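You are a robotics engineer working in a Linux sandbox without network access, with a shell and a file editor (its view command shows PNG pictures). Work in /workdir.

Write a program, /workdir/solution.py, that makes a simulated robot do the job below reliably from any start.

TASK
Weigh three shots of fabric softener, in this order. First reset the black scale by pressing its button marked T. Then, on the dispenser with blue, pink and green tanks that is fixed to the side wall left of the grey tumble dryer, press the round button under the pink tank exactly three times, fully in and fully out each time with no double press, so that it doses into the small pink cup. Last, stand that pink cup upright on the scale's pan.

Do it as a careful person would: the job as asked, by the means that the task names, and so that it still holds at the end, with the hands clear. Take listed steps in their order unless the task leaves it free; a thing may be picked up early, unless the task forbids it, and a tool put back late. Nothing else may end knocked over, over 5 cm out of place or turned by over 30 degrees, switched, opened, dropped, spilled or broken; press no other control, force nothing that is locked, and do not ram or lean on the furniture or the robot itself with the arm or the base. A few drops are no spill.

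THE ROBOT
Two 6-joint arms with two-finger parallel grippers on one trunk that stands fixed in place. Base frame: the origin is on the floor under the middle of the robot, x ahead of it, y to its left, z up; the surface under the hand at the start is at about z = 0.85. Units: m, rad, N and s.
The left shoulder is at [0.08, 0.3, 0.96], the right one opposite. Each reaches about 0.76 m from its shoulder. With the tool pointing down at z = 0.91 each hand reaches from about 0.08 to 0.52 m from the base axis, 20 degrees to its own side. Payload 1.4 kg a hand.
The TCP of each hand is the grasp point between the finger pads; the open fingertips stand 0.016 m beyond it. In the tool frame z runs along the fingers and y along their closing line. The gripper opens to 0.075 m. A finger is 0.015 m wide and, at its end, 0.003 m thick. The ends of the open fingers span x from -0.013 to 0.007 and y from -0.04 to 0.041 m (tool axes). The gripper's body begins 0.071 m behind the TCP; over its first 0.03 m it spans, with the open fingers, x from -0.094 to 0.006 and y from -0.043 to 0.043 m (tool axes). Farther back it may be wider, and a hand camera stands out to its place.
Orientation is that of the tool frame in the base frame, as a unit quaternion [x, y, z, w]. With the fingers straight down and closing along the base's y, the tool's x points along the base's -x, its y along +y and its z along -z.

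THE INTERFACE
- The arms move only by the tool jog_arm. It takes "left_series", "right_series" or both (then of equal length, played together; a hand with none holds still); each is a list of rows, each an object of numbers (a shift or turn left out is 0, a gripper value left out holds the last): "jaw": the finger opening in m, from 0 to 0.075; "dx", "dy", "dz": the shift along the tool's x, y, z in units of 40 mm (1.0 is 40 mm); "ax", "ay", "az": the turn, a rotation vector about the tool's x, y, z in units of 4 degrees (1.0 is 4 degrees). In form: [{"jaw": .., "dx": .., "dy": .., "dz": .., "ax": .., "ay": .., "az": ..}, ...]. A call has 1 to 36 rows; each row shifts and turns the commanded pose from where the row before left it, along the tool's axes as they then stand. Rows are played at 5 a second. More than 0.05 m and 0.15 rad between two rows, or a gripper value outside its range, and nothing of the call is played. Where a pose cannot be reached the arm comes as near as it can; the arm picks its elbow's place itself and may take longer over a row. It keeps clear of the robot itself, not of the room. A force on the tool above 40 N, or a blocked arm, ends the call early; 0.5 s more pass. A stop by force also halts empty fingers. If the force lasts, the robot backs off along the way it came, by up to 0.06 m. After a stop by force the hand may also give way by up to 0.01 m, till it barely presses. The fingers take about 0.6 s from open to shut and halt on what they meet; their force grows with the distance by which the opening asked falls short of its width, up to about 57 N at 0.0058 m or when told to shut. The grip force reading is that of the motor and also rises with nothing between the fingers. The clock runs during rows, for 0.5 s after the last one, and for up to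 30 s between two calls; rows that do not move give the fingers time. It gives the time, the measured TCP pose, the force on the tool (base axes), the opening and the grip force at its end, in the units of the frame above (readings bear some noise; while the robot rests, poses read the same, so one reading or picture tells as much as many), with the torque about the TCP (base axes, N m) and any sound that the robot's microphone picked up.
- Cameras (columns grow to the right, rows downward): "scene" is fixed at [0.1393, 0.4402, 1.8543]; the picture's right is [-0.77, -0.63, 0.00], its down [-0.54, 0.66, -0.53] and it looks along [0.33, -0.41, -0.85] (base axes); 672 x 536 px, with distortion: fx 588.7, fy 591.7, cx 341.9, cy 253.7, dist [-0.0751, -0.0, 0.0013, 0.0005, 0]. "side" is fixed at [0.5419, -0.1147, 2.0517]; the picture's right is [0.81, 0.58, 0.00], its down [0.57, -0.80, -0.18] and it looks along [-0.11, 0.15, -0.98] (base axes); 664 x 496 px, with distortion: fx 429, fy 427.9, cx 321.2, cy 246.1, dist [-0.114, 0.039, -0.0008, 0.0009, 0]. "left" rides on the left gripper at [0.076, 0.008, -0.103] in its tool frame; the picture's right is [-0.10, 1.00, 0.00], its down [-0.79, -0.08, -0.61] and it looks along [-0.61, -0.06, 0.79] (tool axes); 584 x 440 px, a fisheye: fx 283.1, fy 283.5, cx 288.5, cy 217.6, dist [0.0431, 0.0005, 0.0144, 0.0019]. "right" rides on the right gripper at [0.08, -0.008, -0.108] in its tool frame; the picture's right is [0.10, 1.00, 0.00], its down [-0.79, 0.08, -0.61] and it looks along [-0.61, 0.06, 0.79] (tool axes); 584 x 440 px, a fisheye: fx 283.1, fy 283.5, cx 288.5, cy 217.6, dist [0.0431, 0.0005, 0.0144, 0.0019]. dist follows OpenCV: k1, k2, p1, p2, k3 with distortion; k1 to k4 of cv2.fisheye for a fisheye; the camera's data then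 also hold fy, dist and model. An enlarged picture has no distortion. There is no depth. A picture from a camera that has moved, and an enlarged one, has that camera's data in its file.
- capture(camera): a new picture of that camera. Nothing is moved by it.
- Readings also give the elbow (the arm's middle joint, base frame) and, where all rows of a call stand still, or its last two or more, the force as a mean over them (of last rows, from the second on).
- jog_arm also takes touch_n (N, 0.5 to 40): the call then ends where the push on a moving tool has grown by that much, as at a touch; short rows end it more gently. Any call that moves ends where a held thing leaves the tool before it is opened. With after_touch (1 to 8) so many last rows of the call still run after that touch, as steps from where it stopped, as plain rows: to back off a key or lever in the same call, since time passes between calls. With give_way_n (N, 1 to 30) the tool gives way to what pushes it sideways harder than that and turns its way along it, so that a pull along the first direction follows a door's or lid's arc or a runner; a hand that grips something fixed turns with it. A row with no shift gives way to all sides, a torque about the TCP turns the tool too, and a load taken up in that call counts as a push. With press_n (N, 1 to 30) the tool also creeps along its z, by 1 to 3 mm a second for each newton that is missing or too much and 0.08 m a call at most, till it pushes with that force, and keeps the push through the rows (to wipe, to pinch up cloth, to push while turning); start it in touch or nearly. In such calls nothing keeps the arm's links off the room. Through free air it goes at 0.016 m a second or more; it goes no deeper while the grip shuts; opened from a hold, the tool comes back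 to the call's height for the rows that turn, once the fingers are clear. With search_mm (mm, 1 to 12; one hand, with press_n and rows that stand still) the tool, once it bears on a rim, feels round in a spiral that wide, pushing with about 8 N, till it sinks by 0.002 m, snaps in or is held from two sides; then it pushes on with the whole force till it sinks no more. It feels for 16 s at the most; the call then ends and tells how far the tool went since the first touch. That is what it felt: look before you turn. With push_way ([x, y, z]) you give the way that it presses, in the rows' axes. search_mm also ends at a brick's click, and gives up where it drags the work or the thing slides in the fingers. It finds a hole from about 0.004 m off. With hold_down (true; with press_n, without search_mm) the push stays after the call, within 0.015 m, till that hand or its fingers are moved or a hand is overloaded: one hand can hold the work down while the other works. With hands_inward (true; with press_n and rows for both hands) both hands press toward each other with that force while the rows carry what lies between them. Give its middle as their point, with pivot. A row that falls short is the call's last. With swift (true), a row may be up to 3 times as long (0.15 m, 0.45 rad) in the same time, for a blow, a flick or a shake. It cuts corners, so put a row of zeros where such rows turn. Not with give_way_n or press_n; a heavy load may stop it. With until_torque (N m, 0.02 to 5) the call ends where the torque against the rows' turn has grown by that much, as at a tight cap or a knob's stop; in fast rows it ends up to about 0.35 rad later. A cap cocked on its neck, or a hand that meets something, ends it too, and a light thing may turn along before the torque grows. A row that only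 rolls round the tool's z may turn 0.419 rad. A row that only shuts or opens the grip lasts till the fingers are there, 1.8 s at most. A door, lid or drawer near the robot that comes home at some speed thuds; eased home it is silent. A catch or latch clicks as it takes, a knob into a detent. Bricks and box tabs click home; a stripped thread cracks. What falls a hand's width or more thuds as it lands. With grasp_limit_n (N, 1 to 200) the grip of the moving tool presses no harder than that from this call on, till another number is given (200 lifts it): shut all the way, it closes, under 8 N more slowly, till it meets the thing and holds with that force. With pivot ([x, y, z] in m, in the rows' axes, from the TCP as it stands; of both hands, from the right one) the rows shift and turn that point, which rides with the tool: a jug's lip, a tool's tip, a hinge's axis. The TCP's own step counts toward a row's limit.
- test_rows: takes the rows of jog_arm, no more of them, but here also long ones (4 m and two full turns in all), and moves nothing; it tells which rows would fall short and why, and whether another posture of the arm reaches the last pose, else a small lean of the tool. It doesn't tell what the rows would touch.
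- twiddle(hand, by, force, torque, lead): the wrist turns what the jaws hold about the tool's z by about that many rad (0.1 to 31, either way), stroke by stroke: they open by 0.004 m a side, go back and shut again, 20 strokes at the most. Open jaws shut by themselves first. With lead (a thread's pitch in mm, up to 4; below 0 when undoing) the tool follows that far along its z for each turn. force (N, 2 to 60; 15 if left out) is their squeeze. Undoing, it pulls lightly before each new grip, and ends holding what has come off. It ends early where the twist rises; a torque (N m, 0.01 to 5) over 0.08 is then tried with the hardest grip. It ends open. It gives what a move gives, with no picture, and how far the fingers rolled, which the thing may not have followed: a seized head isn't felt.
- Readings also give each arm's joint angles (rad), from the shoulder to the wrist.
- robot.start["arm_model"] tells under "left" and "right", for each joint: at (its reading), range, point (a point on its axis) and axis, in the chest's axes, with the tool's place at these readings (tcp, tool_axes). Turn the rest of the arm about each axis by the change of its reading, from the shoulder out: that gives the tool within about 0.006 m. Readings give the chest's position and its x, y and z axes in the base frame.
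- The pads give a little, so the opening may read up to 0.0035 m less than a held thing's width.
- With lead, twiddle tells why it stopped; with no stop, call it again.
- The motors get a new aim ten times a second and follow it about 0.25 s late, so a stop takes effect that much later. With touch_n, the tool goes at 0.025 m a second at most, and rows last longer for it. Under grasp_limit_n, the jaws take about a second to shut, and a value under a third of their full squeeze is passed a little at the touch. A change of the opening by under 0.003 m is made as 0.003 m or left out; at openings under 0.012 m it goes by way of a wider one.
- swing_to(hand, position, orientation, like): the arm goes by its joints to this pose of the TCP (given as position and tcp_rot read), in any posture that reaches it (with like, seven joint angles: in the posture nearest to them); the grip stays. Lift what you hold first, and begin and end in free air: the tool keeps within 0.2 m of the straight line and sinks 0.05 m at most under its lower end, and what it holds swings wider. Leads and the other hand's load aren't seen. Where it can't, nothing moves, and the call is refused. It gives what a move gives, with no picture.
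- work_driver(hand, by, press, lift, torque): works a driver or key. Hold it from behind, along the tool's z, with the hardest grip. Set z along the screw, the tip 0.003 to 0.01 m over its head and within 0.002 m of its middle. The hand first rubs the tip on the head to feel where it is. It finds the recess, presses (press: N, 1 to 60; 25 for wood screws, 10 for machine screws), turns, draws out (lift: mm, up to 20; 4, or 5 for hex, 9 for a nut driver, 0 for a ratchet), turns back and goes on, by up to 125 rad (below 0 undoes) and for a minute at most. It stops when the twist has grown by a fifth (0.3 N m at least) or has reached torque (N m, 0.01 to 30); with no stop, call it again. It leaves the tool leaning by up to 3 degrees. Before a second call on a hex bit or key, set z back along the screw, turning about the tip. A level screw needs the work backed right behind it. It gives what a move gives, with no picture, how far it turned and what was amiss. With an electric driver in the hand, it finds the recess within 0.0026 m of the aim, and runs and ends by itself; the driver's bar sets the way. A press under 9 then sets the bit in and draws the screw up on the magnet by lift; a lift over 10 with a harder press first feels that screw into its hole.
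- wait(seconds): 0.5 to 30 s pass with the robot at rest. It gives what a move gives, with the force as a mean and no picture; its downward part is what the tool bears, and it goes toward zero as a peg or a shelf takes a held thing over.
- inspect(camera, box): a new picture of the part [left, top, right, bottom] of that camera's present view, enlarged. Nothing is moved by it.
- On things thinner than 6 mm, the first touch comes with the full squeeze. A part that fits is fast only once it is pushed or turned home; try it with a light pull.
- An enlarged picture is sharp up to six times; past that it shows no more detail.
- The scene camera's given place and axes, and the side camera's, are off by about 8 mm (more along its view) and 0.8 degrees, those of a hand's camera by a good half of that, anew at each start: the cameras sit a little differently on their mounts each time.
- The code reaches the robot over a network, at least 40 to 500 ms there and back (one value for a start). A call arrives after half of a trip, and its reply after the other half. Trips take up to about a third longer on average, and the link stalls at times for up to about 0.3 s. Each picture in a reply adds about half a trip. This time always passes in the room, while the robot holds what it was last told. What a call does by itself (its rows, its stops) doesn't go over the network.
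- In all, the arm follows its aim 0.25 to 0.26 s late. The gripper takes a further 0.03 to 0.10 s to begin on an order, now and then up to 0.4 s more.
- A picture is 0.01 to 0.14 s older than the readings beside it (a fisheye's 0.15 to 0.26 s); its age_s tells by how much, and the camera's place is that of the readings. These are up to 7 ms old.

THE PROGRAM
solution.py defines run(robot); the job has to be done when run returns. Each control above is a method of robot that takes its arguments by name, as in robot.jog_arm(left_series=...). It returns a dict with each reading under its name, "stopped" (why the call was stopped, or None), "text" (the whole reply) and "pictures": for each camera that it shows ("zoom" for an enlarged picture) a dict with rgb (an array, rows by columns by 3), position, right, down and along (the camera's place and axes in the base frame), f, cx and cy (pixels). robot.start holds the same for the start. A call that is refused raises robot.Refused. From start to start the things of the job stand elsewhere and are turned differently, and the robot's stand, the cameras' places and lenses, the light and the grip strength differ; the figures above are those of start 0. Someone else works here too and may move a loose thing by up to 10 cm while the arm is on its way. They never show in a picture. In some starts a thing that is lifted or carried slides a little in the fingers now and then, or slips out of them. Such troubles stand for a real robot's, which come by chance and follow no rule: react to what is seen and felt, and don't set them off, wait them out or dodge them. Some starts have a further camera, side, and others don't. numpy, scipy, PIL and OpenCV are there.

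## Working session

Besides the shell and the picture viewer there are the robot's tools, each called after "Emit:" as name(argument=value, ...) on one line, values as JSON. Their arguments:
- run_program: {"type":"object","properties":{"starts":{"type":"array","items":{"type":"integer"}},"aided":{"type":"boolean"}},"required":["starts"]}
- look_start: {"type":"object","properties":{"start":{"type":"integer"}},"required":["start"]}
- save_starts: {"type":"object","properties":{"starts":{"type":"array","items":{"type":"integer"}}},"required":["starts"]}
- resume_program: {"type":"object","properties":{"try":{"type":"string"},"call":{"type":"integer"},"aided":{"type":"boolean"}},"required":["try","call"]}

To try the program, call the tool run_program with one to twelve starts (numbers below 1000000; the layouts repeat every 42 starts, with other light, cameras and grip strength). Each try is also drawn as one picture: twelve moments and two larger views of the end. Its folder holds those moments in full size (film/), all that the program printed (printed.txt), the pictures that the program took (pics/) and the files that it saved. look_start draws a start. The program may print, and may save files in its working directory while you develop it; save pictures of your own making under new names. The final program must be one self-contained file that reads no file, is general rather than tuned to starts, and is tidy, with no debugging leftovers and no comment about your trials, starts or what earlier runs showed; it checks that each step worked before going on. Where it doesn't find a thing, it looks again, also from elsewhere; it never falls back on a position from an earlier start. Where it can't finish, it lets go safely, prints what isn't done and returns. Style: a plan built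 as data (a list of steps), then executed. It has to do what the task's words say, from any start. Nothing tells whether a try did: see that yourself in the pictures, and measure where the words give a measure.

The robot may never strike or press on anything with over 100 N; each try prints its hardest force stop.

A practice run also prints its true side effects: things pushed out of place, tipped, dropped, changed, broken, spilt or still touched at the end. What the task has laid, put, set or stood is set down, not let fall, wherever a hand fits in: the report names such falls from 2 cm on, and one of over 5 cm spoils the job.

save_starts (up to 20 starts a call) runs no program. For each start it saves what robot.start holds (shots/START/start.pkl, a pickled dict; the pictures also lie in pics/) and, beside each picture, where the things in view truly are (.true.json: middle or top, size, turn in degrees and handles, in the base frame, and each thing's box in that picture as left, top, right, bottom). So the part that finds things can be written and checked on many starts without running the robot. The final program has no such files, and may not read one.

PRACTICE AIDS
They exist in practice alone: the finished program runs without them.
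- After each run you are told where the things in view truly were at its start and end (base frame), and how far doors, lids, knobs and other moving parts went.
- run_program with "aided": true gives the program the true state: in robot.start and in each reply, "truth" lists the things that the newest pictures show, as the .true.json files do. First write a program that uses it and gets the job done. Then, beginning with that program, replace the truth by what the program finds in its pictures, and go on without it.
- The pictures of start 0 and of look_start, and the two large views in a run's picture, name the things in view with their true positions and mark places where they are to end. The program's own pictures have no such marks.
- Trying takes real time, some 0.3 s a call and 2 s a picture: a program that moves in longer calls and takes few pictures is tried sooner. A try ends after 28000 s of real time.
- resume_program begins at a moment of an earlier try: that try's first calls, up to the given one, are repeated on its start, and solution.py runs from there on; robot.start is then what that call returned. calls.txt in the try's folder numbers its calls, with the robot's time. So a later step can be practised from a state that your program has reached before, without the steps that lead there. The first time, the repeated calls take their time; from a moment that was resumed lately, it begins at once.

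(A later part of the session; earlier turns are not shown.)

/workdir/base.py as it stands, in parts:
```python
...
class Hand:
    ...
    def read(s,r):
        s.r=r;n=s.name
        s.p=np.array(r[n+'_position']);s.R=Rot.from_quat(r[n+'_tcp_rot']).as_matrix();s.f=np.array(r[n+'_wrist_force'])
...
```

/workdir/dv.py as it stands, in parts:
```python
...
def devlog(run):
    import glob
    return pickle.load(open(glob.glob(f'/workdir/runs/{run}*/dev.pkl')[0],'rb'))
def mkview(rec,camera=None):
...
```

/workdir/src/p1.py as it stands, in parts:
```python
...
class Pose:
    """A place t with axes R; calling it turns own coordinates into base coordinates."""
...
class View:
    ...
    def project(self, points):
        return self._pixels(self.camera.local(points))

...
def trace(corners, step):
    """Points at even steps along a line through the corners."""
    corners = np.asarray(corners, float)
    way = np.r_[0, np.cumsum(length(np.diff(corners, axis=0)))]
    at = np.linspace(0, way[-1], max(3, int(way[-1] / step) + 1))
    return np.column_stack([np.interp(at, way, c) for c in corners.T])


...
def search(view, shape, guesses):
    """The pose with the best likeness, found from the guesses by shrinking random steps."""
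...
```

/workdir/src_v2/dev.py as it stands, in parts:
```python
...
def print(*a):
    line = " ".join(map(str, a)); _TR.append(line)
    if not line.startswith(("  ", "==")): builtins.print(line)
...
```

Emit:
run_program(starts=[14,16,17,18,19,20,22,26], aided=true)

```text
start 14: the program ran to its end; ended at 162 s after 135 calls; force stops 0; side effects: none; picture: runs/012_start14/film.png
truly, at the start (base frame, m): powder scale tare button middle [0.544, -0.226, 0.869], slid to -0.0 (shut 0.0, open 0.002); softener dispenser button middle [0.558, 0.303, 1.172], slid to -0.0 (shut 0.0, open 0.005); softener cup middle [0.571, 0.317, 1.03], turned -135.0 degrees; powder scale pan top [0.656, -0.26, 0.868], turned -135.0 degrees; tumble dryer program dial middle [0.403, -0.255, 0.776], turned to 0.0 degrees (shut 0.0, open 315.0); tumble dryer power button middle [0.3, -0.37, 0.76], slid to -0.0 (shut 0.0, open 0.002); powder scale middle [0.643, -0.247, 0.859], turned -135.0 degrees; tumble dryer water tank middle [0.592, -0.184, 0.768], slid to 0.0 (shut 0.0, open 0.2); tumble dryer start button middle [0.225, -0.445, 0.76], slid to -0.0 (shut 0.0, open 0.002); powder cup middle [0.665, -0.467, 0.88], turned -135.0 degrees; dehumidifier button middle [0.233, 0.403, 0.563], slid to -0.0 (shut 0.0, open 0.003); detergent dispenser button middle [0.498, 0.363, 1.172], slid to -0.0 (shut 0.0, open 0.005); dehumidifier plug middle [0.331, 0.642, 0.7], turned -45.0 degrees; soap dispenser button middle [0.618, 0.243, 1.172], slid to -0.0 (shut 0.0, open 0.005); hand vacuum middle [0.722, -0.579, 0.926], turned -135.0 degrees; washing machine soap drawer middle [0.164, -0.652, 0.77], slid to 0.0 (shut 0.0, open 0.2)
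truly, at the end (base frame, m): powder scale tare button middle [0.544, -0.226, 0.869], slid to -0.0 (shut 0.0, open 0.002); softener dispenser button middle [0.558, 0.303, 1.172], slid to -0.0 (shut 0.0, open 0.005); softener cup middle [0.663, -0.258, 0.898], turned 132.0 degrees; powder scale pan top [0.656, -0.26, 0.868], turned -135.0 degrees; detergent dispenser button middle [0.498, 0.363, 1.172], slid to -0.0 (shut 0.0, open 0.005); soap dispenser button middle [0.618, 0.243, 1.172], slid to -0.0 (shut 0.0, open 0.005); tumble dryer program dial middle [0.403, -0.255, 0.776], turned to 0.0 degrees (shut 0.0, open 315.0); tumble dryer power button middle [0.3, -0.37, 0.76], slid to -0.0 (shut 0.0, open 0.002); powder scale middle [0.643, -0.247, 0.859], turned -135.0 degrees; tumble dryer start button middle [0.225, -0.445, 0.76], slid to -0.0 (shut 0.0, open 0.002); powder cup middle [0.665, -0.467, 0.88], turned -135.0 degrees; tumble dryer water tank middle [0.592, -0.184, 0.768], slid to 0.0 (shut 0.0, open 0.2)
truly, parts that move: powder scale tare button slides from 0 (shut) to 2 (open) mm: -0 at the start, -0 to 2 on the way, -0 at the end; softener dispenser button slides from 0 (shut) to 5 (open) mm: -0 at the start, -0 to 5 on the way, -0 at the end; tumble dryer program dial turns from 0 (shut) to 315 (open) degrees: 0 at the start, 0 to 0 on the way, 0 at the end; tumble dryer power button slides from 0 (shut) to 2 (open) mm: -0 at the start, -0 to -0 on the way, -0 at the end; tumble dryer water tank slides from 0 (shut) to 200 (open) mm: 0 at the start, 0 to 0 on the way, 0 at the end; tumble dryer start button slides from 0 (shut) to 2 (open) mm: -0 at the start, -0 to -0 on the way, -0 at the end; dehumidifier button slides from 0 (shut) to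 3 (open) mm: -0 at the start, -0 to -0 on the way, -0 at the end; detergent dispenser button slides from 0 (shut) to 5 (open) mm: -0 at the start, -0 to -0 on the way, -0 at the end
Done: the scale is reset, three shots are dosed and the cup stands on the pan.

start 16: the program ran to its end; ended at 191 s after 137 calls; force stops 0; side effects: none; picture: runs/012_start16/film.png
truly, at the start (base frame, m): powder scale tare button middle [0.544, -0.226, 0.869], slid to -0.0 (shut 0.0, open 0.002); softener dispenser button middle [0.558, 0.303, 1.172], slid to -0.0 (shut 0.0, open 0.005); softener cup middle [0.571, 0.317, 1.03], turned -135.0 degrees; powder scale pan top [0.656, -0.26, 0.868], turned -135.0 degrees; tumble dryer program dial middle [0.403, -0.255, 0.776], turned to 0.0 degrees (shut 0.0, open 315.0); tumble dryer power button middle [0.3, -0.37, 0.76], slid to -0.0 (shut 0.0, open 0.002); tumble dryer start button middle [0.225, -0.445, 0.76], slid to -0.0 (shut 0.0, open 0.002); powder scale middle [0.643, -0.247, 0.859], turned -135.0 degrees; tumble dryer water tank middle [0.592, -0.184, 0.768], slid to 0.0 (shut 0.0, open 0.2); powder cup middle [0.665, -0.467, 0.88], turned -135.0 degrees; dehumidifier button middle [0.233, 0.403, 0.563], slid to -0.0 (shut 0.0, open 0.003); detergent dispenser button middle [0.498, 0.363, 1.172], slid to -0.0 (shut 0.0, open 0.005); dehumidifier plug middle [0.331, 0.642, 0.7], turned -45.0 degrees; soap dispenser button middle [0.618, 0.243, 1.172], slid to -0.0 (shut 0.0, open 0.005); hand vacuum middle [0.722, -0.579, 0.926], turned -135.0 degrees; washing machine soap drawer middle [0.164, -0.652, 0.77], slid to 0.0 (shut 0.0, open 0.2)
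truly, at the end (base frame, m): powder scale tare button middle [0.544, -0.226, 0.869], slid to -0.0 (shut 0.0, open 0.002); softener dispenser button middle [0.558, 0.303, 1.172], slid to -0.0 (shut 0.0, open 0.005); softener cup middle [0.662, -0.258, 0.898], turned 133.0 degrees; powder scale pan top [0.656, -0.26, 0.868], turned -135.0 degrees; detergent dispenser button middle [0.498, 0.363, 1.172], slid to -0.0 (shut 0.0, open 0.005); soap dispenser button middle [0.618, 0.243, 1.172], slid to -0.0 (shut 0.0, open 0.005); tumble dryer program dial middle [0.403, -0.255, 0.776], turned to 0.0 degrees (shut 0.0, open 315.0); tumble dryer power button middle [0.3, -0.37, 0.76], slid to -0.0 (shut 0.0, open 0.002); powder scale middle [0.643, -0.247, 0.859], turned -135.0 degrees; tumble dryer start button middle [0.225, -0.445, 0.76], slid to -0.0 (shut 0.0, open 0.002); powder cup middle [0.665, -0.467, 0.88], turned -135.0 degrees; tumble dryer water tank middle [0.592, -0.184, 0.768], slid to 0.0 (shut 0.0, open 0.2)
truly, parts that move: powder scale tare button slides from 0 (shut) to 2 (open) mm: -0 at the start, -0 to 2 on the way, -0 at the end; softener dispenser button slides from 0 (shut) to 5 (open) mm: -0 at the start, -0 to 5 on the way, -0 at the end; tumble dryer program dial turns from 0 (shut) to 315 (open) degrees: 0 at the start, 0 to 0 on the way, 0 at the end; tumble dryer power button slides from 0 (shut) to 2 (open) mm: -0 at the start, -0 to -0 on the way, -0 at the end; tumble dryer start button slides from 0 (shut) to 2 (open) mm: -0 at the start, -0 to -0 on the way, -0 at the end; tumble dryer water tank slides from 0 (shut) to 200 (open) mm: 0 at the start, 0 to 0 on the way, 0 at the end; dehumidifier button slides from 0 (shut) to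 3 (open) mm: -0 at the start, -0 to -0 on the way, -0 at the end; detergent dispenser button slides from 0 (shut) to 5 (open) mm: -0 at the start, -0 to -0 on the way, -0 at the end
Done: the scale is reset, three shots are dosed and the cup stands on the pan.

start 17: the program ran to its end; ended at 215 s after 138 calls; force stops 0; side effects: none; picture: runs/012_start17/film.png
truly, at the start (base frame, m): powder scale tare button middle [0.544, -0.226, 0.869], slid to -0.0 (shut 0.0, open 0.002); softener dispenser button middle [0.558, 0.303, 1.172], slid to -0.0 (shut 0.0, open 0.005); softener cup middle [0.571, 0.317, 1.03], turned -135.0 degrees; powder scale pan top [0.656, -0.26, 0.868], turned -135.0 degrees; tumble dryer program dial middle [0.403, -0.255, 0.776], turned to 0.0 degrees (shut 0.0, open 315.0); tumble dryer power button middle [0.3, -0.37, 0.76], slid to -0.0 (shut 0.0, open 0.002); powder scale middle [0.643, -0.247, 0.859], turned -135.0 degrees; tumble dryer start button middle [0.225, -0.445, 0.76], slid to -0.0 (shut 0.0, open 0.002); tumble dryer water tank middle [0.592, -0.184, 0.768], slid to 0.0 (shut 0.0, open 0.2); powder cup middle [0.665, -0.467, 0.88], turned -135.0 degrees; dehumidifier button middle [0.233, 0.403, 0.563], slid to -0.0 (shut 0.0, open 0.003); detergent dispenser button middle [0.498, 0.363, 1.172], slid to -0.0 (shut 0.0, open 0.005); dehumidifier plug middle [0.331, 0.642, 0.7], turned -45.0 degrees; hand vacuum middle [0.722, -0.579, 0.926], turned -135.0 degrees; soap dispenser button middle [0.618, 0.243, 1.172], slid to -0.0 (shut 0.0, open 0.005); washing machine soap drawer middle [0.164, -0.652, 0.77], slid to 0.0 (shut 0.0, open 0.2)
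truly, at the end (base frame, m): powder scale tare button middle [0.544, -0.226, 0.869], slid to -0.0 (shut 0.0, open 0.002); softener dispenser button middle [0.558, 0.303, 1.172], slid to -0.0 (shut 0.0, open 0.005); softener cup middle [0.662, -0.257, 0.898], turned 133.0 degrees; powder scale pan top [0.656, -0.26, 0.868], turned -135.0 degrees; detergent dispenser button middle [0.498, 0.363, 1.172], slid to -0.0 (shut 0.0, open 0.005); soap dispenser button middle [0.618, 0.243, 1.172], slid to -0.0 (shut 0.0, open 0.005); tumble dryer program dial middle [0.403, -0.255, 0.776], turned to 0.0 degrees (shut 0.0, open 315.0); tumble dryer power button middle [0.3, -0.37, 0.76], slid to -0.0 (shut 0.0, open 0.002); powder scale middle [0.643, -0.247, 0.859], turned -135.0 degrees; tumble dryer start button middle [0.225, -0.445, 0.76], slid to -0.0 (shut 0.0, open 0.002); powder cup middle [0.665, -0.467, 0.88], turned -135.0 degrees; tumble dryer water tank middle [0.592, -0.184, 0.768], slid to 0.0 (shut 0.0, open 0.2)
truly, parts that move: powder scale tare button slides from 0 (shut) to 2 (open) mm: -0 at the start, -0 to 2 on the way, -0 at the end; softener dispenser button slides from 0 (shut) to 5 (open) mm: -0 at the start, -0 to 5 on the way, -0 at the end; tumble dryer program dial turns from 0 (shut) to 315 (open) degrees: 0 at the start, 0 to 0 on the way, 0 at the end; tumble dryer power button slides from 0 (shut) to 2 (open) mm: -0 at the start, -0 to -0 on the way, -0 at the end; tumble dryer start button slides from 0 (shut) to 2 (open) mm: -0 at the start, -0 to -0 on the way, -0 at the end; tumble dryer water tank slides from 0 (shut) to 200 (open) mm: 0 at the start, 0 to 0 on the way, 0 at the end; dehumidifier button slides from 0 (shut) to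 3 (open) mm: -0 at the start, -0 to -0 on the way, -0 at the end; detergent dispenser button slides from 0 (shut) to 5 (open) mm: -0 at the start, -0 to -0 on the way, -0 at the end
Done: the scale is reset, three shots are dosed and the cup stands on the pan.

start 18: the program ran to its end; ended at 181 s after 135 calls; force stops 0; side effects: none; picture: runs/012_start18/film.png
truly, at the start (base frame, m): powder scale tare button middle [0.544, -0.226, 0.869], slid to -0.0 (shut 0.0, open 0.002); softener dispenser button middle [0.558, 0.303, 1.172], slid to -0.0 (shut 0.0, open 0.005); softener cup middle [0.571, 0.317, 1.03], turned -135.0 degrees; powder scale pan top [0.656, -0.26, 0.868], turned -135.0 degrees; tumble dryer program dial middle [0.403, -0.255, 0.776], turned to 0.0 degrees (shut 0.0, open 315.0); tumble dryer power button middle [0.3, -0.37, 0.76], slid to -0.0 (shut 0.0, open 0.002); powder scale middle [0.643, -0.247, 0.859], turned -135.0 degrees; tumble dryer water tank middle [0.592, -0.184, 0.768], slid to 0.0 (shut 0.0, open 0.2); tumble dryer start button middle [0.225, -0.445, 0.76], slid to -0.0 (shut 0.0, open 0.002); powder cup middle [0.665, -0.467, 0.88], turned -135.0 degrees; dehumidifier button middle [0.233, 0.403, 0.563], slid to -0.0 (shut 0.0, open 0.003); detergent dispenser button middle [0.498, 0.363, 1.172], slid to -0.0 (shut 0.0, open 0.005); dehumidifier plug middle [0.331, 0.642, 0.7], turned -45.0 degrees; hand vacuum middle [0.722, -0.579, 0.926], turned -135.0 degrees; soap dispenser button middle [0.618, 0.243, 1.172], slid to -0.0 (shut 0.0, open 0.005); washing machine soap drawer middle [0.164, -0.652, 0.77], slid to 0.0 (shut 0.0, open 0.2)
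truly, at the end (base frame, m): powder scale tare button middle [0.544, -0.226, 0.869], slid to -0.0 (shut 0.0, open 0.002); softener dispenser button middle [0.558, 0.303, 1.172], slid to -0.0 (shut 0.0, open 0.005); softener cup middle [0.663, -0.257, 0.898], turned 132.0 degrees; powder scale pan top [0.656, -0.26, 0.868], turned -135.0 degrees; detergent dispenser button middle [0.498, 0.363, 1.172], slid to -0.0 (shut 0.0, open 0.005); soap dispenser button middle [0.618, 0.243, 1.172], slid to -0.0 (shut 0.0, open 0.005); tumble dryer program dial middle [0.403, -0.255, 0.776], turned to 0.0 degrees (shut 0.0, open 315.0); tumble dryer power button middle [0.3, -0.37, 0.76], slid to -0.0 (shut 0.0, open 0.002); powder scale middle [0.643, -0.247, 0.859], turned -135.0 degrees; tumble dryer start button middle [0.225, -0.445, 0.76], slid to -0.0 (shut 0.0, open 0.002); powder cup middle [0.665, -0.467, 0.88], turned -135.0 degrees; tumble dryer water tank middle [0.592, -0.184, 0.768], slid to 0.0 (shut 0.0, open 0.2)
truly, parts that move: powder scale tare button slides from 0 (shut) to 2 (open) mm: -0 at the start, -0 to 2 on the way, -0 at the end; softener dispenser button slides from 0 (shut) to 5 (open) mm: -0 at the start, -0 to 5 on the way, -0 at the end; tumble dryer program dial turns from 0 (shut) to 315 (open) degrees: 0 at the start, 0 to 0 on the way, 0 at the end; tumble dryer power button slides from 0 (shut) to 2 (open) mm: -0 at the start, -0 to -0 on the way, -0 at the end; tumble dryer water tank slides from 0 (shut) to 200 (open) mm: 0 at the start, 0 to 0 on the way, 0 at the end; tumble dryer start button slides from 0 (shut) to 2 (open) mm: -0 at the start, -0 to -0 on the way, -0 at the end; dehumidifier button slides from 0 (shut) to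 3 (open) mm: -0 at the start, -0 to -0 on the way, -0 at the end; detergent dispenser button slides from 0 (shut) to 5 (open) mm: -0 at the start, -0 to -0 on the way, -0 at the end
Done: the scale is reset, three shots are dosed and the cup stands on the pan.

start 19: the program ran to its end; ended at 221 s after 138 calls; force stops 0; side effects: none; picture: runs/012_start19/film.png
truly, at the start (base frame, m): powder scale tare button middle [0.579, -0.19, 0.869], slid to -0.0 (shut 0.0, open 0.002); softener dispenser button middle [0.593, 0.339, 1.172], slid to -0.0 (shut 0.0, open 0.005); softener cup middle [0.607, 0.352, 1.03], turned -135.0 degrees; powder scale pan top [0.692, -0.225, 0.868], turned -135.0 degrees; tumble dryer program dial middle [0.439, -0.22, 0.776], turned to 0.0 degrees (shut 0.0, open 315.0); tumble dryer power button middle [0.335, -0.335, 0.76], slid to -0.0 (shut 0.0, open 0.002); tumble dryer start button middle [0.261, -0.409, 0.76], slid to -0.0 (shut 0.0, open 0.002); powder scale middle [0.679, -0.212, 0.859], turned -135.0 degrees; tumble dryer water tank middle [0.627, -0.148, 0.768], slid to 0.0 (shut 0.0, open 0.2); powder cup middle [0.7, -0.431, 0.88], turned -135.0 degrees; detergent dispenser button middle [0.533, 0.399, 1.172], slid to -0.0 (shut 0.0, open 0.005); dehumidifier button middle [0.269, 0.438, 0.563], slid to -0.0 (shut 0.0, open 0.003); soap dispenser button middle [0.653, 0.279, 1.172], slid to -0.0 (shut 0.0, open 0.005); washing machine soap drawer middle [0.2, -0.616, 0.77], slid to 0.0 (shut 0.0, open 0.2); dehumidifier plug middle [0.366, 0.677, 0.7], turned -45.0 degrees; hand vacuum middle [0.757, -0.544, 0.926], turned -135.0 degrees
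truly, at the end (base frame, m): powder scale tare button middle [0.579, -0.19, 0.869], slid to -0.0 (shut 0.0, open 0.002); softener dispenser button middle [0.593, 0.339, 1.172], slid to -0.0 (shut 0.0, open 0.005); softener cup middle [0.685, -0.223, 0.898], turned 137.0 degrees; powder scale pan top [0.692, -0.225, 0.868], turned -135.0 degrees; detergent dispenser button middle [0.533, 0.399, 1.172], slid to -0.0 (shut 0.0, open 0.005); tumble dryer program dial middle [0.439, -0.22, 0.776], turned to 0.0 degrees (shut 0.0, open 315.0); tumble dryer power button middle [0.335, -0.335, 0.76], slid to -0.0 (shut 0.0, open 0.002); soap dispenser button middle [0.653, 0.279, 1.172], slid to -0.0 (shut 0.0, open 0.005); tumble dryer start button middle [0.261, -0.409, 0.76], slid to -0.0 (shut 0.0, open 0.002); powder scale middle [0.679, -0.212, 0.859], turned -135.0 degrees; powder cup middle [0.7, -0.431, 0.88], turned -135.0 degrees; tumble dryer water tank middle [0.627, -0.148, 0.768], slid to 0.0 (shut 0.0, open 0.2)
truly, parts that move: powder scale tare button slides from 0 (shut) to 2 (open) mm: -0 at the start, -0 to 2 on the way, -0 at the end; softener dispenser button slides from 0 (shut) to 5 (open) mm: -0 at the start, -0 to 5 on the way, -0 at the end; tumble dryer program dial turns from 0 (shut) to 315 (open) degrees: 0 at the start, 0 to 0 on the way, 0 at the end; tumble dryer power button slides from 0 (shut) to 2 (open) mm: -0 at the start, -0 to -0 on the way, -0 at the end; tumble dryer start button slides from 0 (shut) to 2 (open) mm: -0 at the start, -0 to -0 on the way, -0 at the end; tumble dryer water tank slides from 0 (shut) to 200 (open) mm: 0 at the start, 0 to 0 on the way, 0 at the end; detergent dispenser button slides from 0 (shut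) to 5 (open) mm: -0 at the start, -0 to -0 on the way, -0 at the end; dehumidifier button slides from 0 (shut) to 3 (open) mm: -0 at the start, -0 to -0 on the way, -0 at the end
Done: the scale is reset, three shots are dosed and the cup stands on the pan.

start 20: the program ran to its end; ended at 169 s after 141 calls; force stops 0; side effects: none; picture: runs/012_start20/film.png
truly, at the start (base frame, m): powder scale tare button middle [0.544, -0.226, 0.869], slid to -0.0 (shut 0.0, open 0.002); softener dispenser button middle [0.558, 0.303, 1.172], slid to -0.0 (shut 0.0, open 0.005); softener cup middle [0.571, 0.317, 1.03], turned -135.0 degrees; powder scale pan top [0.656, -0.26, 0.868], turned -135.0 degrees; tumble dryer program dial middle [0.403, -0.255, 0.776], turned to 0.0 degrees (shut 0.0, open 315.0); tumble dryer power button middle [0.3, -0.37, 0.76], slid to -0.0 (shut 0.0, open 0.002); powder scale middle [0.643, -0.247, 0.859], turned -135.0 degrees; tumble dryer start button middle [0.225, -0.445, 0.76], slid to -0.0 (shut 0.0, open 0.002); tumble dryer water tank middle [0.592, -0.184, 0.768], slid to 0.0 (shut 0.0, open 0.2); powder cup middle [0.665, -0.467, 0.88], turned -135.0 degrees; dehumidifier button middle [0.233, 0.403, 0.563], slid to -0.0 (shut 0.0, open 0.003); detergent dispenser button middle [0.498, 0.363, 1.172], slid to -0.0 (shut 0.0, open 0.005); dehumidifier plug middle [0.331, 0.642, 0.7], turned -45.0 degrees; hand vacuum middle [0.722, -0.579, 0.926], turned -135.0 degrees; soap dispenser button middle [0.618, 0.243, 1.172], slid to -0.0 (shut 0.0, open 0.005); washing machine soap drawer middle [0.164, -0.652, 0.77], slid to 0.0 (shut 0.0, open 0.2)
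truly, at the end (base frame, m): powder scale tare button middle [0.544, -0.226, 0.869], slid to -0.0 (shut 0.0, open 0.002); softener dispenser button middle [0.558, 0.303, 1.172], slid to -0.0 (shut 0.0, open 0.005); softener cup middle [0.661, -0.256, 0.898], turned 134.0 degrees; powder scale pan top [0.656, -0.26, 0.868], turned -135.0 degrees; detergent dispenser button middle [0.498, 0.363, 1.172], slid to -0.0 (shut 0.0, open 0.005); soap dispenser button middle [0.618, 0.243, 1.172], slid to -0.0 (shut 0.0, open 0.005); tumble dryer program dial middle [0.403, -0.255, 0.776], turned to 0.0 degrees (shut 0.0, open 315.0); tumble dryer power button middle [0.3, -0.37, 0.76], slid to -0.0 (shut 0.0, open 0.002); powder scale middle [0.643, -0.247, 0.859], turned -135.0 degrees; tumble dryer start button middle [0.225, -0.445, 0.76], slid to -0.0 (shut 0.0, open 0.002); powder cup middle [0.665, -0.467, 0.88], turned -135.0 degrees; tumble dryer water tank middle [0.592, -0.184, 0.768], slid to 0.0 (shut 0.0, open 0.2)
truly, parts that move: powder scale tare button slides from 0 (shut) to 2 (open) mm: -0 at the start, -0 to 2 on the way, -0 at the end; softener dispenser button slides from 0 (shut) to 5 (open) mm: -0 at the start, -0 to 5 on the way, -0 at the end; tumble dryer program dial turns from 0 (shut) to 315 (open) degrees: 0 at the start, 0 to 0 on the way, 0 at the end; tumble dryer power button slides from 0 (shut) to 2 (open) mm: -0 at the start, -0 to -0 on the way, -0 at the end; tumble dryer start button slides from 0 (shut) to 2 (open) mm: -0 at the start, -0 to -0 on the way, -0 at the end; tumble dryer water tank slides from 0 (shut) to 200 (open) mm: 0 at the start, 0 to 0 on the way, 0 at the end; dehumidifier button slides from 0 (shut) to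 3 (open) mm: -0 at the start, -0 to -0 on the way, -0 at the end; detergent dispenser button slides from 0 (shut) to 5 (open) mm: -0 at the start, -0 to -0 on the way, -0 at the end
Done: the scale is reset, three shots are dosed and the cup stands on the pan.

start 22: the program ran to its end; ended at 171 s after 138 calls; force stops 0; side effects: none; picture: runs/012_start22/film.png
truly, at the start (base frame, m): powder scale tare button middle [0.544, -0.226, 0.869], slid to -0.0 (shut 0.0, open 0.002); softener dispenser button middle [0.558, 0.303, 1.172], slid to -0.0 (shut 0.0, open 0.005); softener cup middle [0.571, 0.317, 1.03], turned -135.0 degrees; powder scale pan top [0.656, -0.26, 0.868], turned -135.0 degrees; tumble dryer program dial middle [0.403, -0.255, 0.776], turned to 0.0 degrees (shut 0.0, open 315.0); tumble dryer power button middle [0.3, -0.37, 0.76], slid to -0.0 (shut 0.0, open 0.002); powder scale middle [0.643, -0.247, 0.859], turned -135.0 degrees; tumble dryer water tank middle [0.592, -0.184, 0.768], slid to 0.0 (shut 0.0, open 0.2); tumble dryer start button middle [0.225, -0.445, 0.76], slid to -0.0 (shut 0.0, open 0.002); powder cup middle [0.665, -0.467, 0.88], turned -135.0 degrees; dehumidifier button middle [0.233, 0.403, 0.563], slid to -0.0 (shut 0.0, open 0.003); detergent dispenser button middle [0.498, 0.363, 1.172], slid to -0.0 (shut 0.0, open 0.005); dehumidifier plug middle [0.331, 0.642, 0.7], turned -45.0 degrees; soap dispenser button middle [0.618, 0.243, 1.172], slid to -0.0 (shut 0.0, open 0.005); hand vacuum middle [0.722, -0.579, 0.926], turned -135.0 degrees; washing machine soap drawer middle [0.164, -0.652, 0.77], slid to 0.0 (shut 0.0, open 0.2)
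truly, at the end (base frame, m): powder scale tare button middle [0.544, -0.226, 0.869], slid to -0.0 (shut 0.0, open 0.002); softener dispenser button middle [0.558, 0.303, 1.172], slid to -0.0 (shut 0.0, open 0.005); softener cup middle [0.663, -0.258, 0.898], turned 135.0 degrees; powder scale pan top [0.656, -0.26, 0.868], turned -135.0 degrees; detergent dispenser button middle [0.498, 0.363, 1.172], slid to -0.0 (shut 0.0, open 0.005); soap dispenser button middle [0.618, 0.243, 1.172], slid to -0.0 (shut 0.0, open 0.005); tumble dryer program dial middle [0.403, -0.255, 0.776], turned to 0.0 degrees (shut 0.0, open 315.0); tumble dryer power button middle [0.3, -0.37, 0.76], slid to -0.0 (shut 0.0, open 0.002); powder scale middle [0.643, -0.247, 0.859], turned -135.0 degrees; tumble dryer start button middle [0.225, -0.445, 0.76], slid to -0.0 (shut 0.0, open 0.002); powder cup middle [0.665, -0.467, 0.88], turned -135.0 degrees; tumble dryer water tank middle [0.592, -0.184, 0.768], slid to 0.0 (shut 0.0, open 0.2)
truly, parts that move: powder scale tare button slides from 0 (shut) to 2 (open) mm: -0 at the start, -0 to 2 on the way, -0 at the end; softener dispenser button slides from 0 (shut) to 5 (open) mm: -0 at the start, -0 to 5 on the way, -0 at the end; tumble dryer program dial turns from 0 (shut) to 315 (open) degrees: 0 at the start, 0 to 0 on the way, 0 at the end; tumble dryer power button slides from 0 (shut) to 2 (open) mm: -0 at the start, -0 to -0 on the way, -0 at the end; tumble dryer water tank slides from 0 (shut) to 200 (open) mm: 0 at the start, 0 to 0 on the way, 0 at the end; tumble dryer start button slides from 0 (shut) to 2 (open) mm: -0 at the start, -0 to -0 on the way, -0 at the end; dehumidifier button slides from 0 (shut) to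 3 (open) mm: -0 at the start, -0 to -0 on the way, -0 at the end; detergent dispenser button slides from 0 (shut) to 5 (open) mm: -0 at the start, -0 to -0 on the way, -0 at the end
Done: the scale is reset, three shots are dosed and the cup stands on the pan.

start 26: the program ran to its end; ended at 175 s after 135 calls; force stops 0; side effects: none; picture: runs/012_start26/film.png
truly, at the start (base frame, m): powder scale tare button middle [0.508, -0.261, 0.869], slid to -0.0 (shut 0.0, open 0.002); softener dispenser button middle [0.523, 0.268, 1.172], slid to -0.0 (shut 0.0, open 0.005); softener cup middle [0.536, 0.281, 1.03], turned -135.0 degrees; powder scale pan top [0.621, -0.296, 0.868], turned -135.0 degrees; tumble dryer program dial middle [0.368, -0.29, 0.776], turned to 0.0 degrees (shut 0.0, open 315.0); tumble dryer power button middle [0.264, -0.406, 0.76], slid to -0.0 (shut 0.0, open 0.002); powder scale middle [0.608, -0.283, 0.859], turned -135.0 degrees; tumble dryer water tank middle [0.556, -0.219, 0.768], slid to 0.0 (shut 0.0, open 0.2); tumble dryer start button middle [0.19, -0.48, 0.76], slid to -0.0 (shut 0.0, open 0.002); powder cup middle [0.629, -0.502, 0.88], turned -135.0 degrees; detergent dispenser button middle [0.462, 0.328, 1.172], slid to -0.0 (shut 0.0, open 0.005); dehumidifier button middle [0.198, 0.368, 0.563], slid to -0.0 (shut 0.0, open 0.003); dehumidifier plug middle [0.296, 0.607, 0.7], turned -45.0 degrees; soap dispenser button middle [0.583, 0.208, 1.172], slid to -0.0 (shut 0.0, open 0.005); hand vacuum middle [0.687, -0.614, 0.926], turned -135.0 degrees; tumble dryer door middle [0.369, -0.301, 0.442], turned to 0.0 degrees (shut 0.0, open 130.0)
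truly, at the end (base frame, m): powder scale tare button middle [0.508, -0.261, 0.869], slid to -0.0 (shut 0.0, open 0.002); softener dispenser button middle [0.523, 0.268, 1.172], slid to -0.0 (shut 0.0, open 0.005); softener cup middle [0.627, -0.294, 0.898], turned 124.0 degrees; powder scale pan top [0.621, -0.296, 0.868], turned -135.0 degrees; detergent dispenser button middle [0.462, 0.328, 1.172], slid to -0.0 (shut 0.0, open 0.005); soap dispenser button middle [0.583, 0.208, 1.172], slid to -0.0 (shut 0.0, open 0.005); tumble dryer program dial middle [0.368, -0.29, 0.776], turned to 0.0 degrees (shut 0.0, open 315.0); powder scale middle [0.608, -0.283, 0.859], turned -135.0 degrees; tumble dryer power button middle [0.264, -0.406, 0.76], slid to -0.0 (shut 0.0, open 0.002); tumble dryer water tank middle [0.556, -0.219, 0.768], slid to 0.0 (shut 0.0, open 0.2); powder cup middle [0.629, -0.502, 0.88], turned -135.0 degrees; tumble dryer start button middle [0.19, -0.48, 0.76], slid to -0.0 (shut 0.0, open 0.002)
truly, parts that move: powder scale tare button slides from 0 (shut) to 2 (open) mm: -0 at the start, -0 to 2 on the way, -0 at the end; softener dispenser button slides from 0 (shut) to 5 (open) mm: -0 at the start, -0 to 5 on the way, -0 at the end; tumble dryer program dial turns from 0 (shut) to 315 (open) degrees: 0 at the start, 0 to 0 on the way, 0 at the end; tumble dryer power button slides from 0 (shut) to 2 (open) mm: -0 at the start, -0 to -0 on the way, -0 at the end; tumble dryer water tank slides from 0 (shut) to 200 (open) mm: 0 at the start, 0 to 0 on the way, 0 at the end; tumble dryer start button slides from 0 (shut) to 2 (open) mm: -0 at the start, -0 to -0 on the way, -0 at the end; detergent dispenser button slides from 0 (shut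) to 5 (open) mm: -0 at the start, -0 to -0 on the way, -0 at the end; dehumidifier button slides from 0 (shut) to 3 (open) mm: -0 at the start, -0 to -0 on the way, -0 at the end
Done: the scale is reset, three shots are dosed and the cup stands on the pan.
```

```bash
cd /workdir && python3 summ.py 012 | grep -v calib | sed 's/tip \[[^]]*\]//g' | cut -c1-200; cat > gaps.py <<'E'
from dv import *
import glob
for run in sorted(glob.glob(f'runs/{sys.argv[1]}_start*')):
    L=devlog(run[5:])
    gaps=[(c[3]['left_finger_gap'],c[3]['right_finger_gap']) for c in L['calls'] if 'left_finger_gap' in c[3]]
    for k in (0,1):
        g=[x[k] for x in gaps if .045<x[k]<.066]; print(run[5:] if k==0 else '', 'LR'[k], list(dict.fromkeys(np.round(np.array(g)*1000,1).tolist())),end=' ')
    print()
E
python3 gaps.py 012
```

```text
012_start14 135 calls Done: the scale is reset, three shots are dosed and the cup 
   push ['True 1  d 1.1 F 9', 'True 1  d 6.2 F 13', 'True 1  d 6.7 F 16', 'True 1  d 5.8 F 15']
   hold ['[-1.4 -0.5 0.6] lean [-0.1 0.8]', '[-0.4 -0.6 1. ] lean [-0.4 -0.1]', '[ 0.2 -0.2 0.1] lean [-0.1 -0.6]'] pan ['[-2.7 0.8 3. ] True'] spout 0.5
   min {'pink cup': [0.85, 0.95], 'dispenser': [0.77, 0.85], 'scale': [0.89, 0.75]} elbow 0.962
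012_start16 137 calls Done: the scale is reset, three shots are dosed and the cup 
   push ['True 1  d 1.6 F 10', 'True 1  d 5.1 F 16', 'True 1  d 5.3 F 15', 'True 1  d 4.8 F 16']
   hold ['[-0.3 -0.4 1.8] lean [-1.2 0.2]', '[-0.4 0.5 0.8] lean [ 0.4 -0.6]', '[-0.2 -0. 0.2] lean [ 0.6 -2.1]'] pan ['[-2.4 1.4 2.7] True'] spout 0.5
   min {'pink cup': [0.76, 0.95], 'dispenser': [0.71, 0.87], 'scale': [0.9, 0.72]} elbow 0.874
012_start17 138 calls Done: the scale is reset, three shots are dosed and the cup 
   push ['True 1  d 2.1 F 10', 'True 1  d 5.5 F 16', 'True 1  d 5.5 F 14', 'True 1  d 5.6 F 14']
   hold ['[-0.8 0.3 2.1] lean [-1.1 -0.6]', '[-0.1 0.1 0.5] lean [ 0.1 -0.4]', '[ 0.3 -0.1 0.1] lean [ 0.3 -0.4]'] pan ['[-1.4 -0.5 3.7] True'] spout 0.9
   min {'pink cup': [0.78, 0.94], 'dispenser': [0.72, 0.85], 'scale': [0.81, 0.72]} elbow 0.995
012_start18 135 calls Done: the scale is reset, three shots are dosed and the cup 
   push ['True 1  d 1.7 F 9', 'True 1  d 6.6 F 14', 'True 1  d 6.6 F 13', 'True 1  d 6.5 F 14']
   hold ['[-2.1 0.8 4.3] lean [-0.7 -1. ]', '[-0.5 -0.6 -0.1] lean [-0.7 0.2]', '[ 0.2 -0. 0.1] lean [-0.2 -0.3]'] pan ['[-3.3 1.2 3.1] True'] spout 0.9
   min {'pink cup': [0.82, 0.94], 'dispenser': [0.7, 0.88], 'scale': [0.88, 0.72]} elbow 1.023
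012_start19 138 calls Done: the scale is reset, three shots are dosed and the cup 
   push ['True 1  d 1.5 F 10', 'True 1  d 4.6 F 13', 'True 1  d 4.8 F 15', 'True 1  d 5.0 F 15']
   hold ['[0. 0.6 0.2] lean [1.7 0.2]', '[-0.5 -0.5 0.9] lean [-0.7 -0.1]', '[-0.1 -0.1 0.3] lean [-0.1 -1.5]'] pan ['[ 8.5 -8.5 3.9] True'] spout 0.6
   min {'pink cup': [0.71, 0.96], 'dispenser': [0.71, 0.88], 'scale': [0.9, 0.71]} elbow 0.897
012_start20 141 calls Done: the scale is reset, three shots are dosed and the cup 
   push ['True 1  d 2.5 F 11', 'True 1  d 5.3 F 15', 'True 1  d 5.5 F 15', 'True 1  d 5.5 F 14']
   hold ['[-0.8 -0.2 2.4] lean [-0.4 -0. ]', '[-0.3 0.3 0.9] lean [0.4 1.2]', '[ 0. -0. -0.1] lean [0.6 0.2]'] pan ['[-3.4 -0.2 2.9] True'] spout 0.6
   min {'pink cup': [0.86, 0.96], 'dispenser': [0.75, 0.87], 'scale': [0.69, 0.72]} elbow 0.955
012_start22 138 calls Done: the scale is reset, three shots are dosed and the cup 
   push ['True 1  d 1.7 F 8', 'True 1  d 4.4 F 13', 'True 1  d 4.3 F 13', 'True 1  d 4.1 F 14']
   hold ['[-0.1 0.3 1.9] lean [-0.5 -0.5]', '[-0.7 -1.4 0.7] lean [-1.8 -0.6]', '[-0. 0.1 -0. ] lean [-1. -1.5]'] pan ['[-2.4 1.3 3.2] True'] spout 1.2
   min {'pink cup': [0.88, 0.94], 'dispenser': [0.71, 0.85], 'scale': [0.88, 0.73]} elbow 0.927
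012_start26 135 calls Done: the scale is reset, three shots are dosed and the cup 
   push ['True 1  d 2.3 F 11', 'True 1  d 5.0 F 14', 'True 1  d 4.7 F 16', 'True 1  d 5.7 F 15']
   hold ['[-1.1 -2.3 1.3] lean [-0.9 1.9]', '[-0.3 0.1 0.4] lean [0.1 0.2]', '[-0. -0.1 0.1] lean [ 0.2 -0.8]'] pan ['[-2.8 1.8 2.6] True'] spout 1.3
   min {'pink cup': [0.8, 0.95], 'dispenser': [0.72, 0.88], 'scale': [0.84, 0.71]} elbow 0.855
012_start14 L [56.6, 56.2]  R [57.7] 
012_start16 L [56.7, 56.4]  R [57.9] 
012_start17 L [56.5]  R [57.5] 
012_start18 L [56.7]  R [57.7] 
012_start19 L [56.9]  R [57.3] 
012_start20 L [56.7]  R [57.8] 
012_start22 L [56.7]  R [57.2] 
012_start26 L [56.8, 56.0]  R [58.0] 
```

```bash
cd /workdir && cat > t_click.py <<'E'
import glob,re,sys,numpy as np
for f in sorted(glob.glob('runs/01[0-2]_start*/trace.txt')):
    L=open(f).read().split('\n');out=[]
    for i,l in enumerate(L):
        if 'click' in l and ' lag ' in l:
            g=lambda s,k:np.array(re.search(k+r' \[([^]]*)\]',s).group(1).replace(',',' ').split(),float)
            way=np.array([.707,.707,0]) if ' l n' in l else np.array([0,0,-1.])
            out.append('%4.1f>%4.1f (+%.1f)'%(g(l,'lag')@way,g(L[i+1],'lag')@way,(g(L[i+1],' p')-g(l,' p'))@way*1000))
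    print(f[9:16].ljust(8),'  '.join(out))
E
python3 t_click.py
cat > t_disp.py <<'E'
from dv import *
import glob
ims=[];lab=[]
for run in sorted(glob.glob(f'runs/{sys.argv[1]}_start*')):
    L=devlog(run[5:]);locs=[l for l in L['locs'] if l[1]=='the scale' and l[3]]
    pick=[locs[1],[l for l in locs if 'spot' in L['views'][l[0]]['step']][0],locs[-1]]
    row=[]
    for idx,_,_,pose,cam in pick:
        v=mkview(L['views'][idx],cam);x,y=np.meshgrid(np.linspace(-.04,.07,165),np.linspace(-.066,-.104,57))
        px=v.project(Pose(*pose)(np.stack([x,y,0*x],-1))).astype(np.float32)
        row.append(cv2.remap(L['views'][idx]['picture']['rgb'],px,None,cv2.INTER_CUBIC))
    ims.append(np.hstack(row))
if len(ims)%2: ims.append(0*ims[0])
h=len(ims)//2
cv2.imwrite('my/disp.png',np.hstack([np.vstack(ims[:h]),np.vstack(ims[h:])])[...,::-1])
E
python3 t_disp.py '01[12]'
```

```text
start15   9.9>21.0 (+1.9)   6.6>16.7 (+2.9)   6.4>17.0 (+2.3)   8.7>20.6 (+1.0)
start31  10.4>22.5 (+0.9)   5.3>17.0 (+1.3)   7.4>19.1 (+1.3)   4.5>15.0 (+2.5)
start4/   8.8>20.8 (+1.0)   8.6>20.6 (+1.0)   7.8>18.9 (+1.8)   7.1>19.1 (+1.1)
start5/   9.4>21.8 (+0.6)   7.4>19.4 (+0.9)   6.3>17.6 (+1.8)   6.0>17.7 (+1.3)
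start10   9.8>21.3 (+1.5)   3.5>13.0 (+3.6)   3.5>15.1 (+1.5)   3.6>14.6 (+2.1)
start11  10.0>21.5 (+1.5)   6.9>17.7 (+2.2)   6.4>16.3 (+3.1)   8.5>20.1 (+1.3)
start12   7.2>18.3 (+1.9)   5.2>15.1 (+3.0)   6.2>17.5 (+1.8)   6.5>16.8 (+2.7)
start13   9.1>21.0 (+1.1)   5.1>16.0 (+2.1)   7.1>18.5 (+1.7)   6.2>18.1 (+1.1)
start6/  12.7>24.8 (+0.9)   4.1>14.0 (+3.2)   2.8>12.6 (+3.3)   4.6>16.0 (+1.5)
start7/   9.0>20.2 (+1.8)   7.8>19.5 (+1.3)   7.8>18.1 (+2.7)   6.7>17.7 (+2.1)
start8/   9.1>20.4 (+1.7)   5.8>17.7 (+1.1)   4.7>15.8 (+1.8)   4.5>15.6 (+1.9)
start9/   6.5>17.9 (+1.6)   7.3>18.5 (+1.8)   6.2>16.4 (+2.8)   6.0>16.1 (+2.8)
start14  10.2>21.0 (+2.2)   4.7>14.8 (+2.8)   5.4>17.0 (+1.3)   5.0>16.7 (+1.3)
start16  10.0>22.4 (+0.6)   6.2>17.6 (+1.6)   4.9>15.6 (+2.3)   4.6>15.8 (+1.8)
start17   8.7>20.9 (+0.8)   6.2>17.2 (+2.0)   4.7>15.5 (+2.3)   4.2>15.3 (+2.0)
start18   9.7>20.8 (+1.9)   5.7>15.6 (+3.1)   6.2>17.5 (+1.6)   3.6>13.7 (+2.8)
start19  10.3>22.2 (+1.1)   3.7>14.1 (+2.5)   4.5>16.2 (+1.3)   4.5>16.3 (+1.2)
start20  13.0>24.8 (+1.2)   4.5>14.8 (+2.8)   4.8>16.4 (+1.4)   5.4>16.6 (+1.8)
start22  11.4>22.5 (+1.9)   2.8>13.4 (+2.5)   4.9>15.3 (+2.5)   5.3>15.5 (+2.8)
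start26  11.0>23.0 (+1.0)   4.7>15.0 (+2.7)   6.1>17.3 (+1.8)   6.0>16.5 (+2.4)
```

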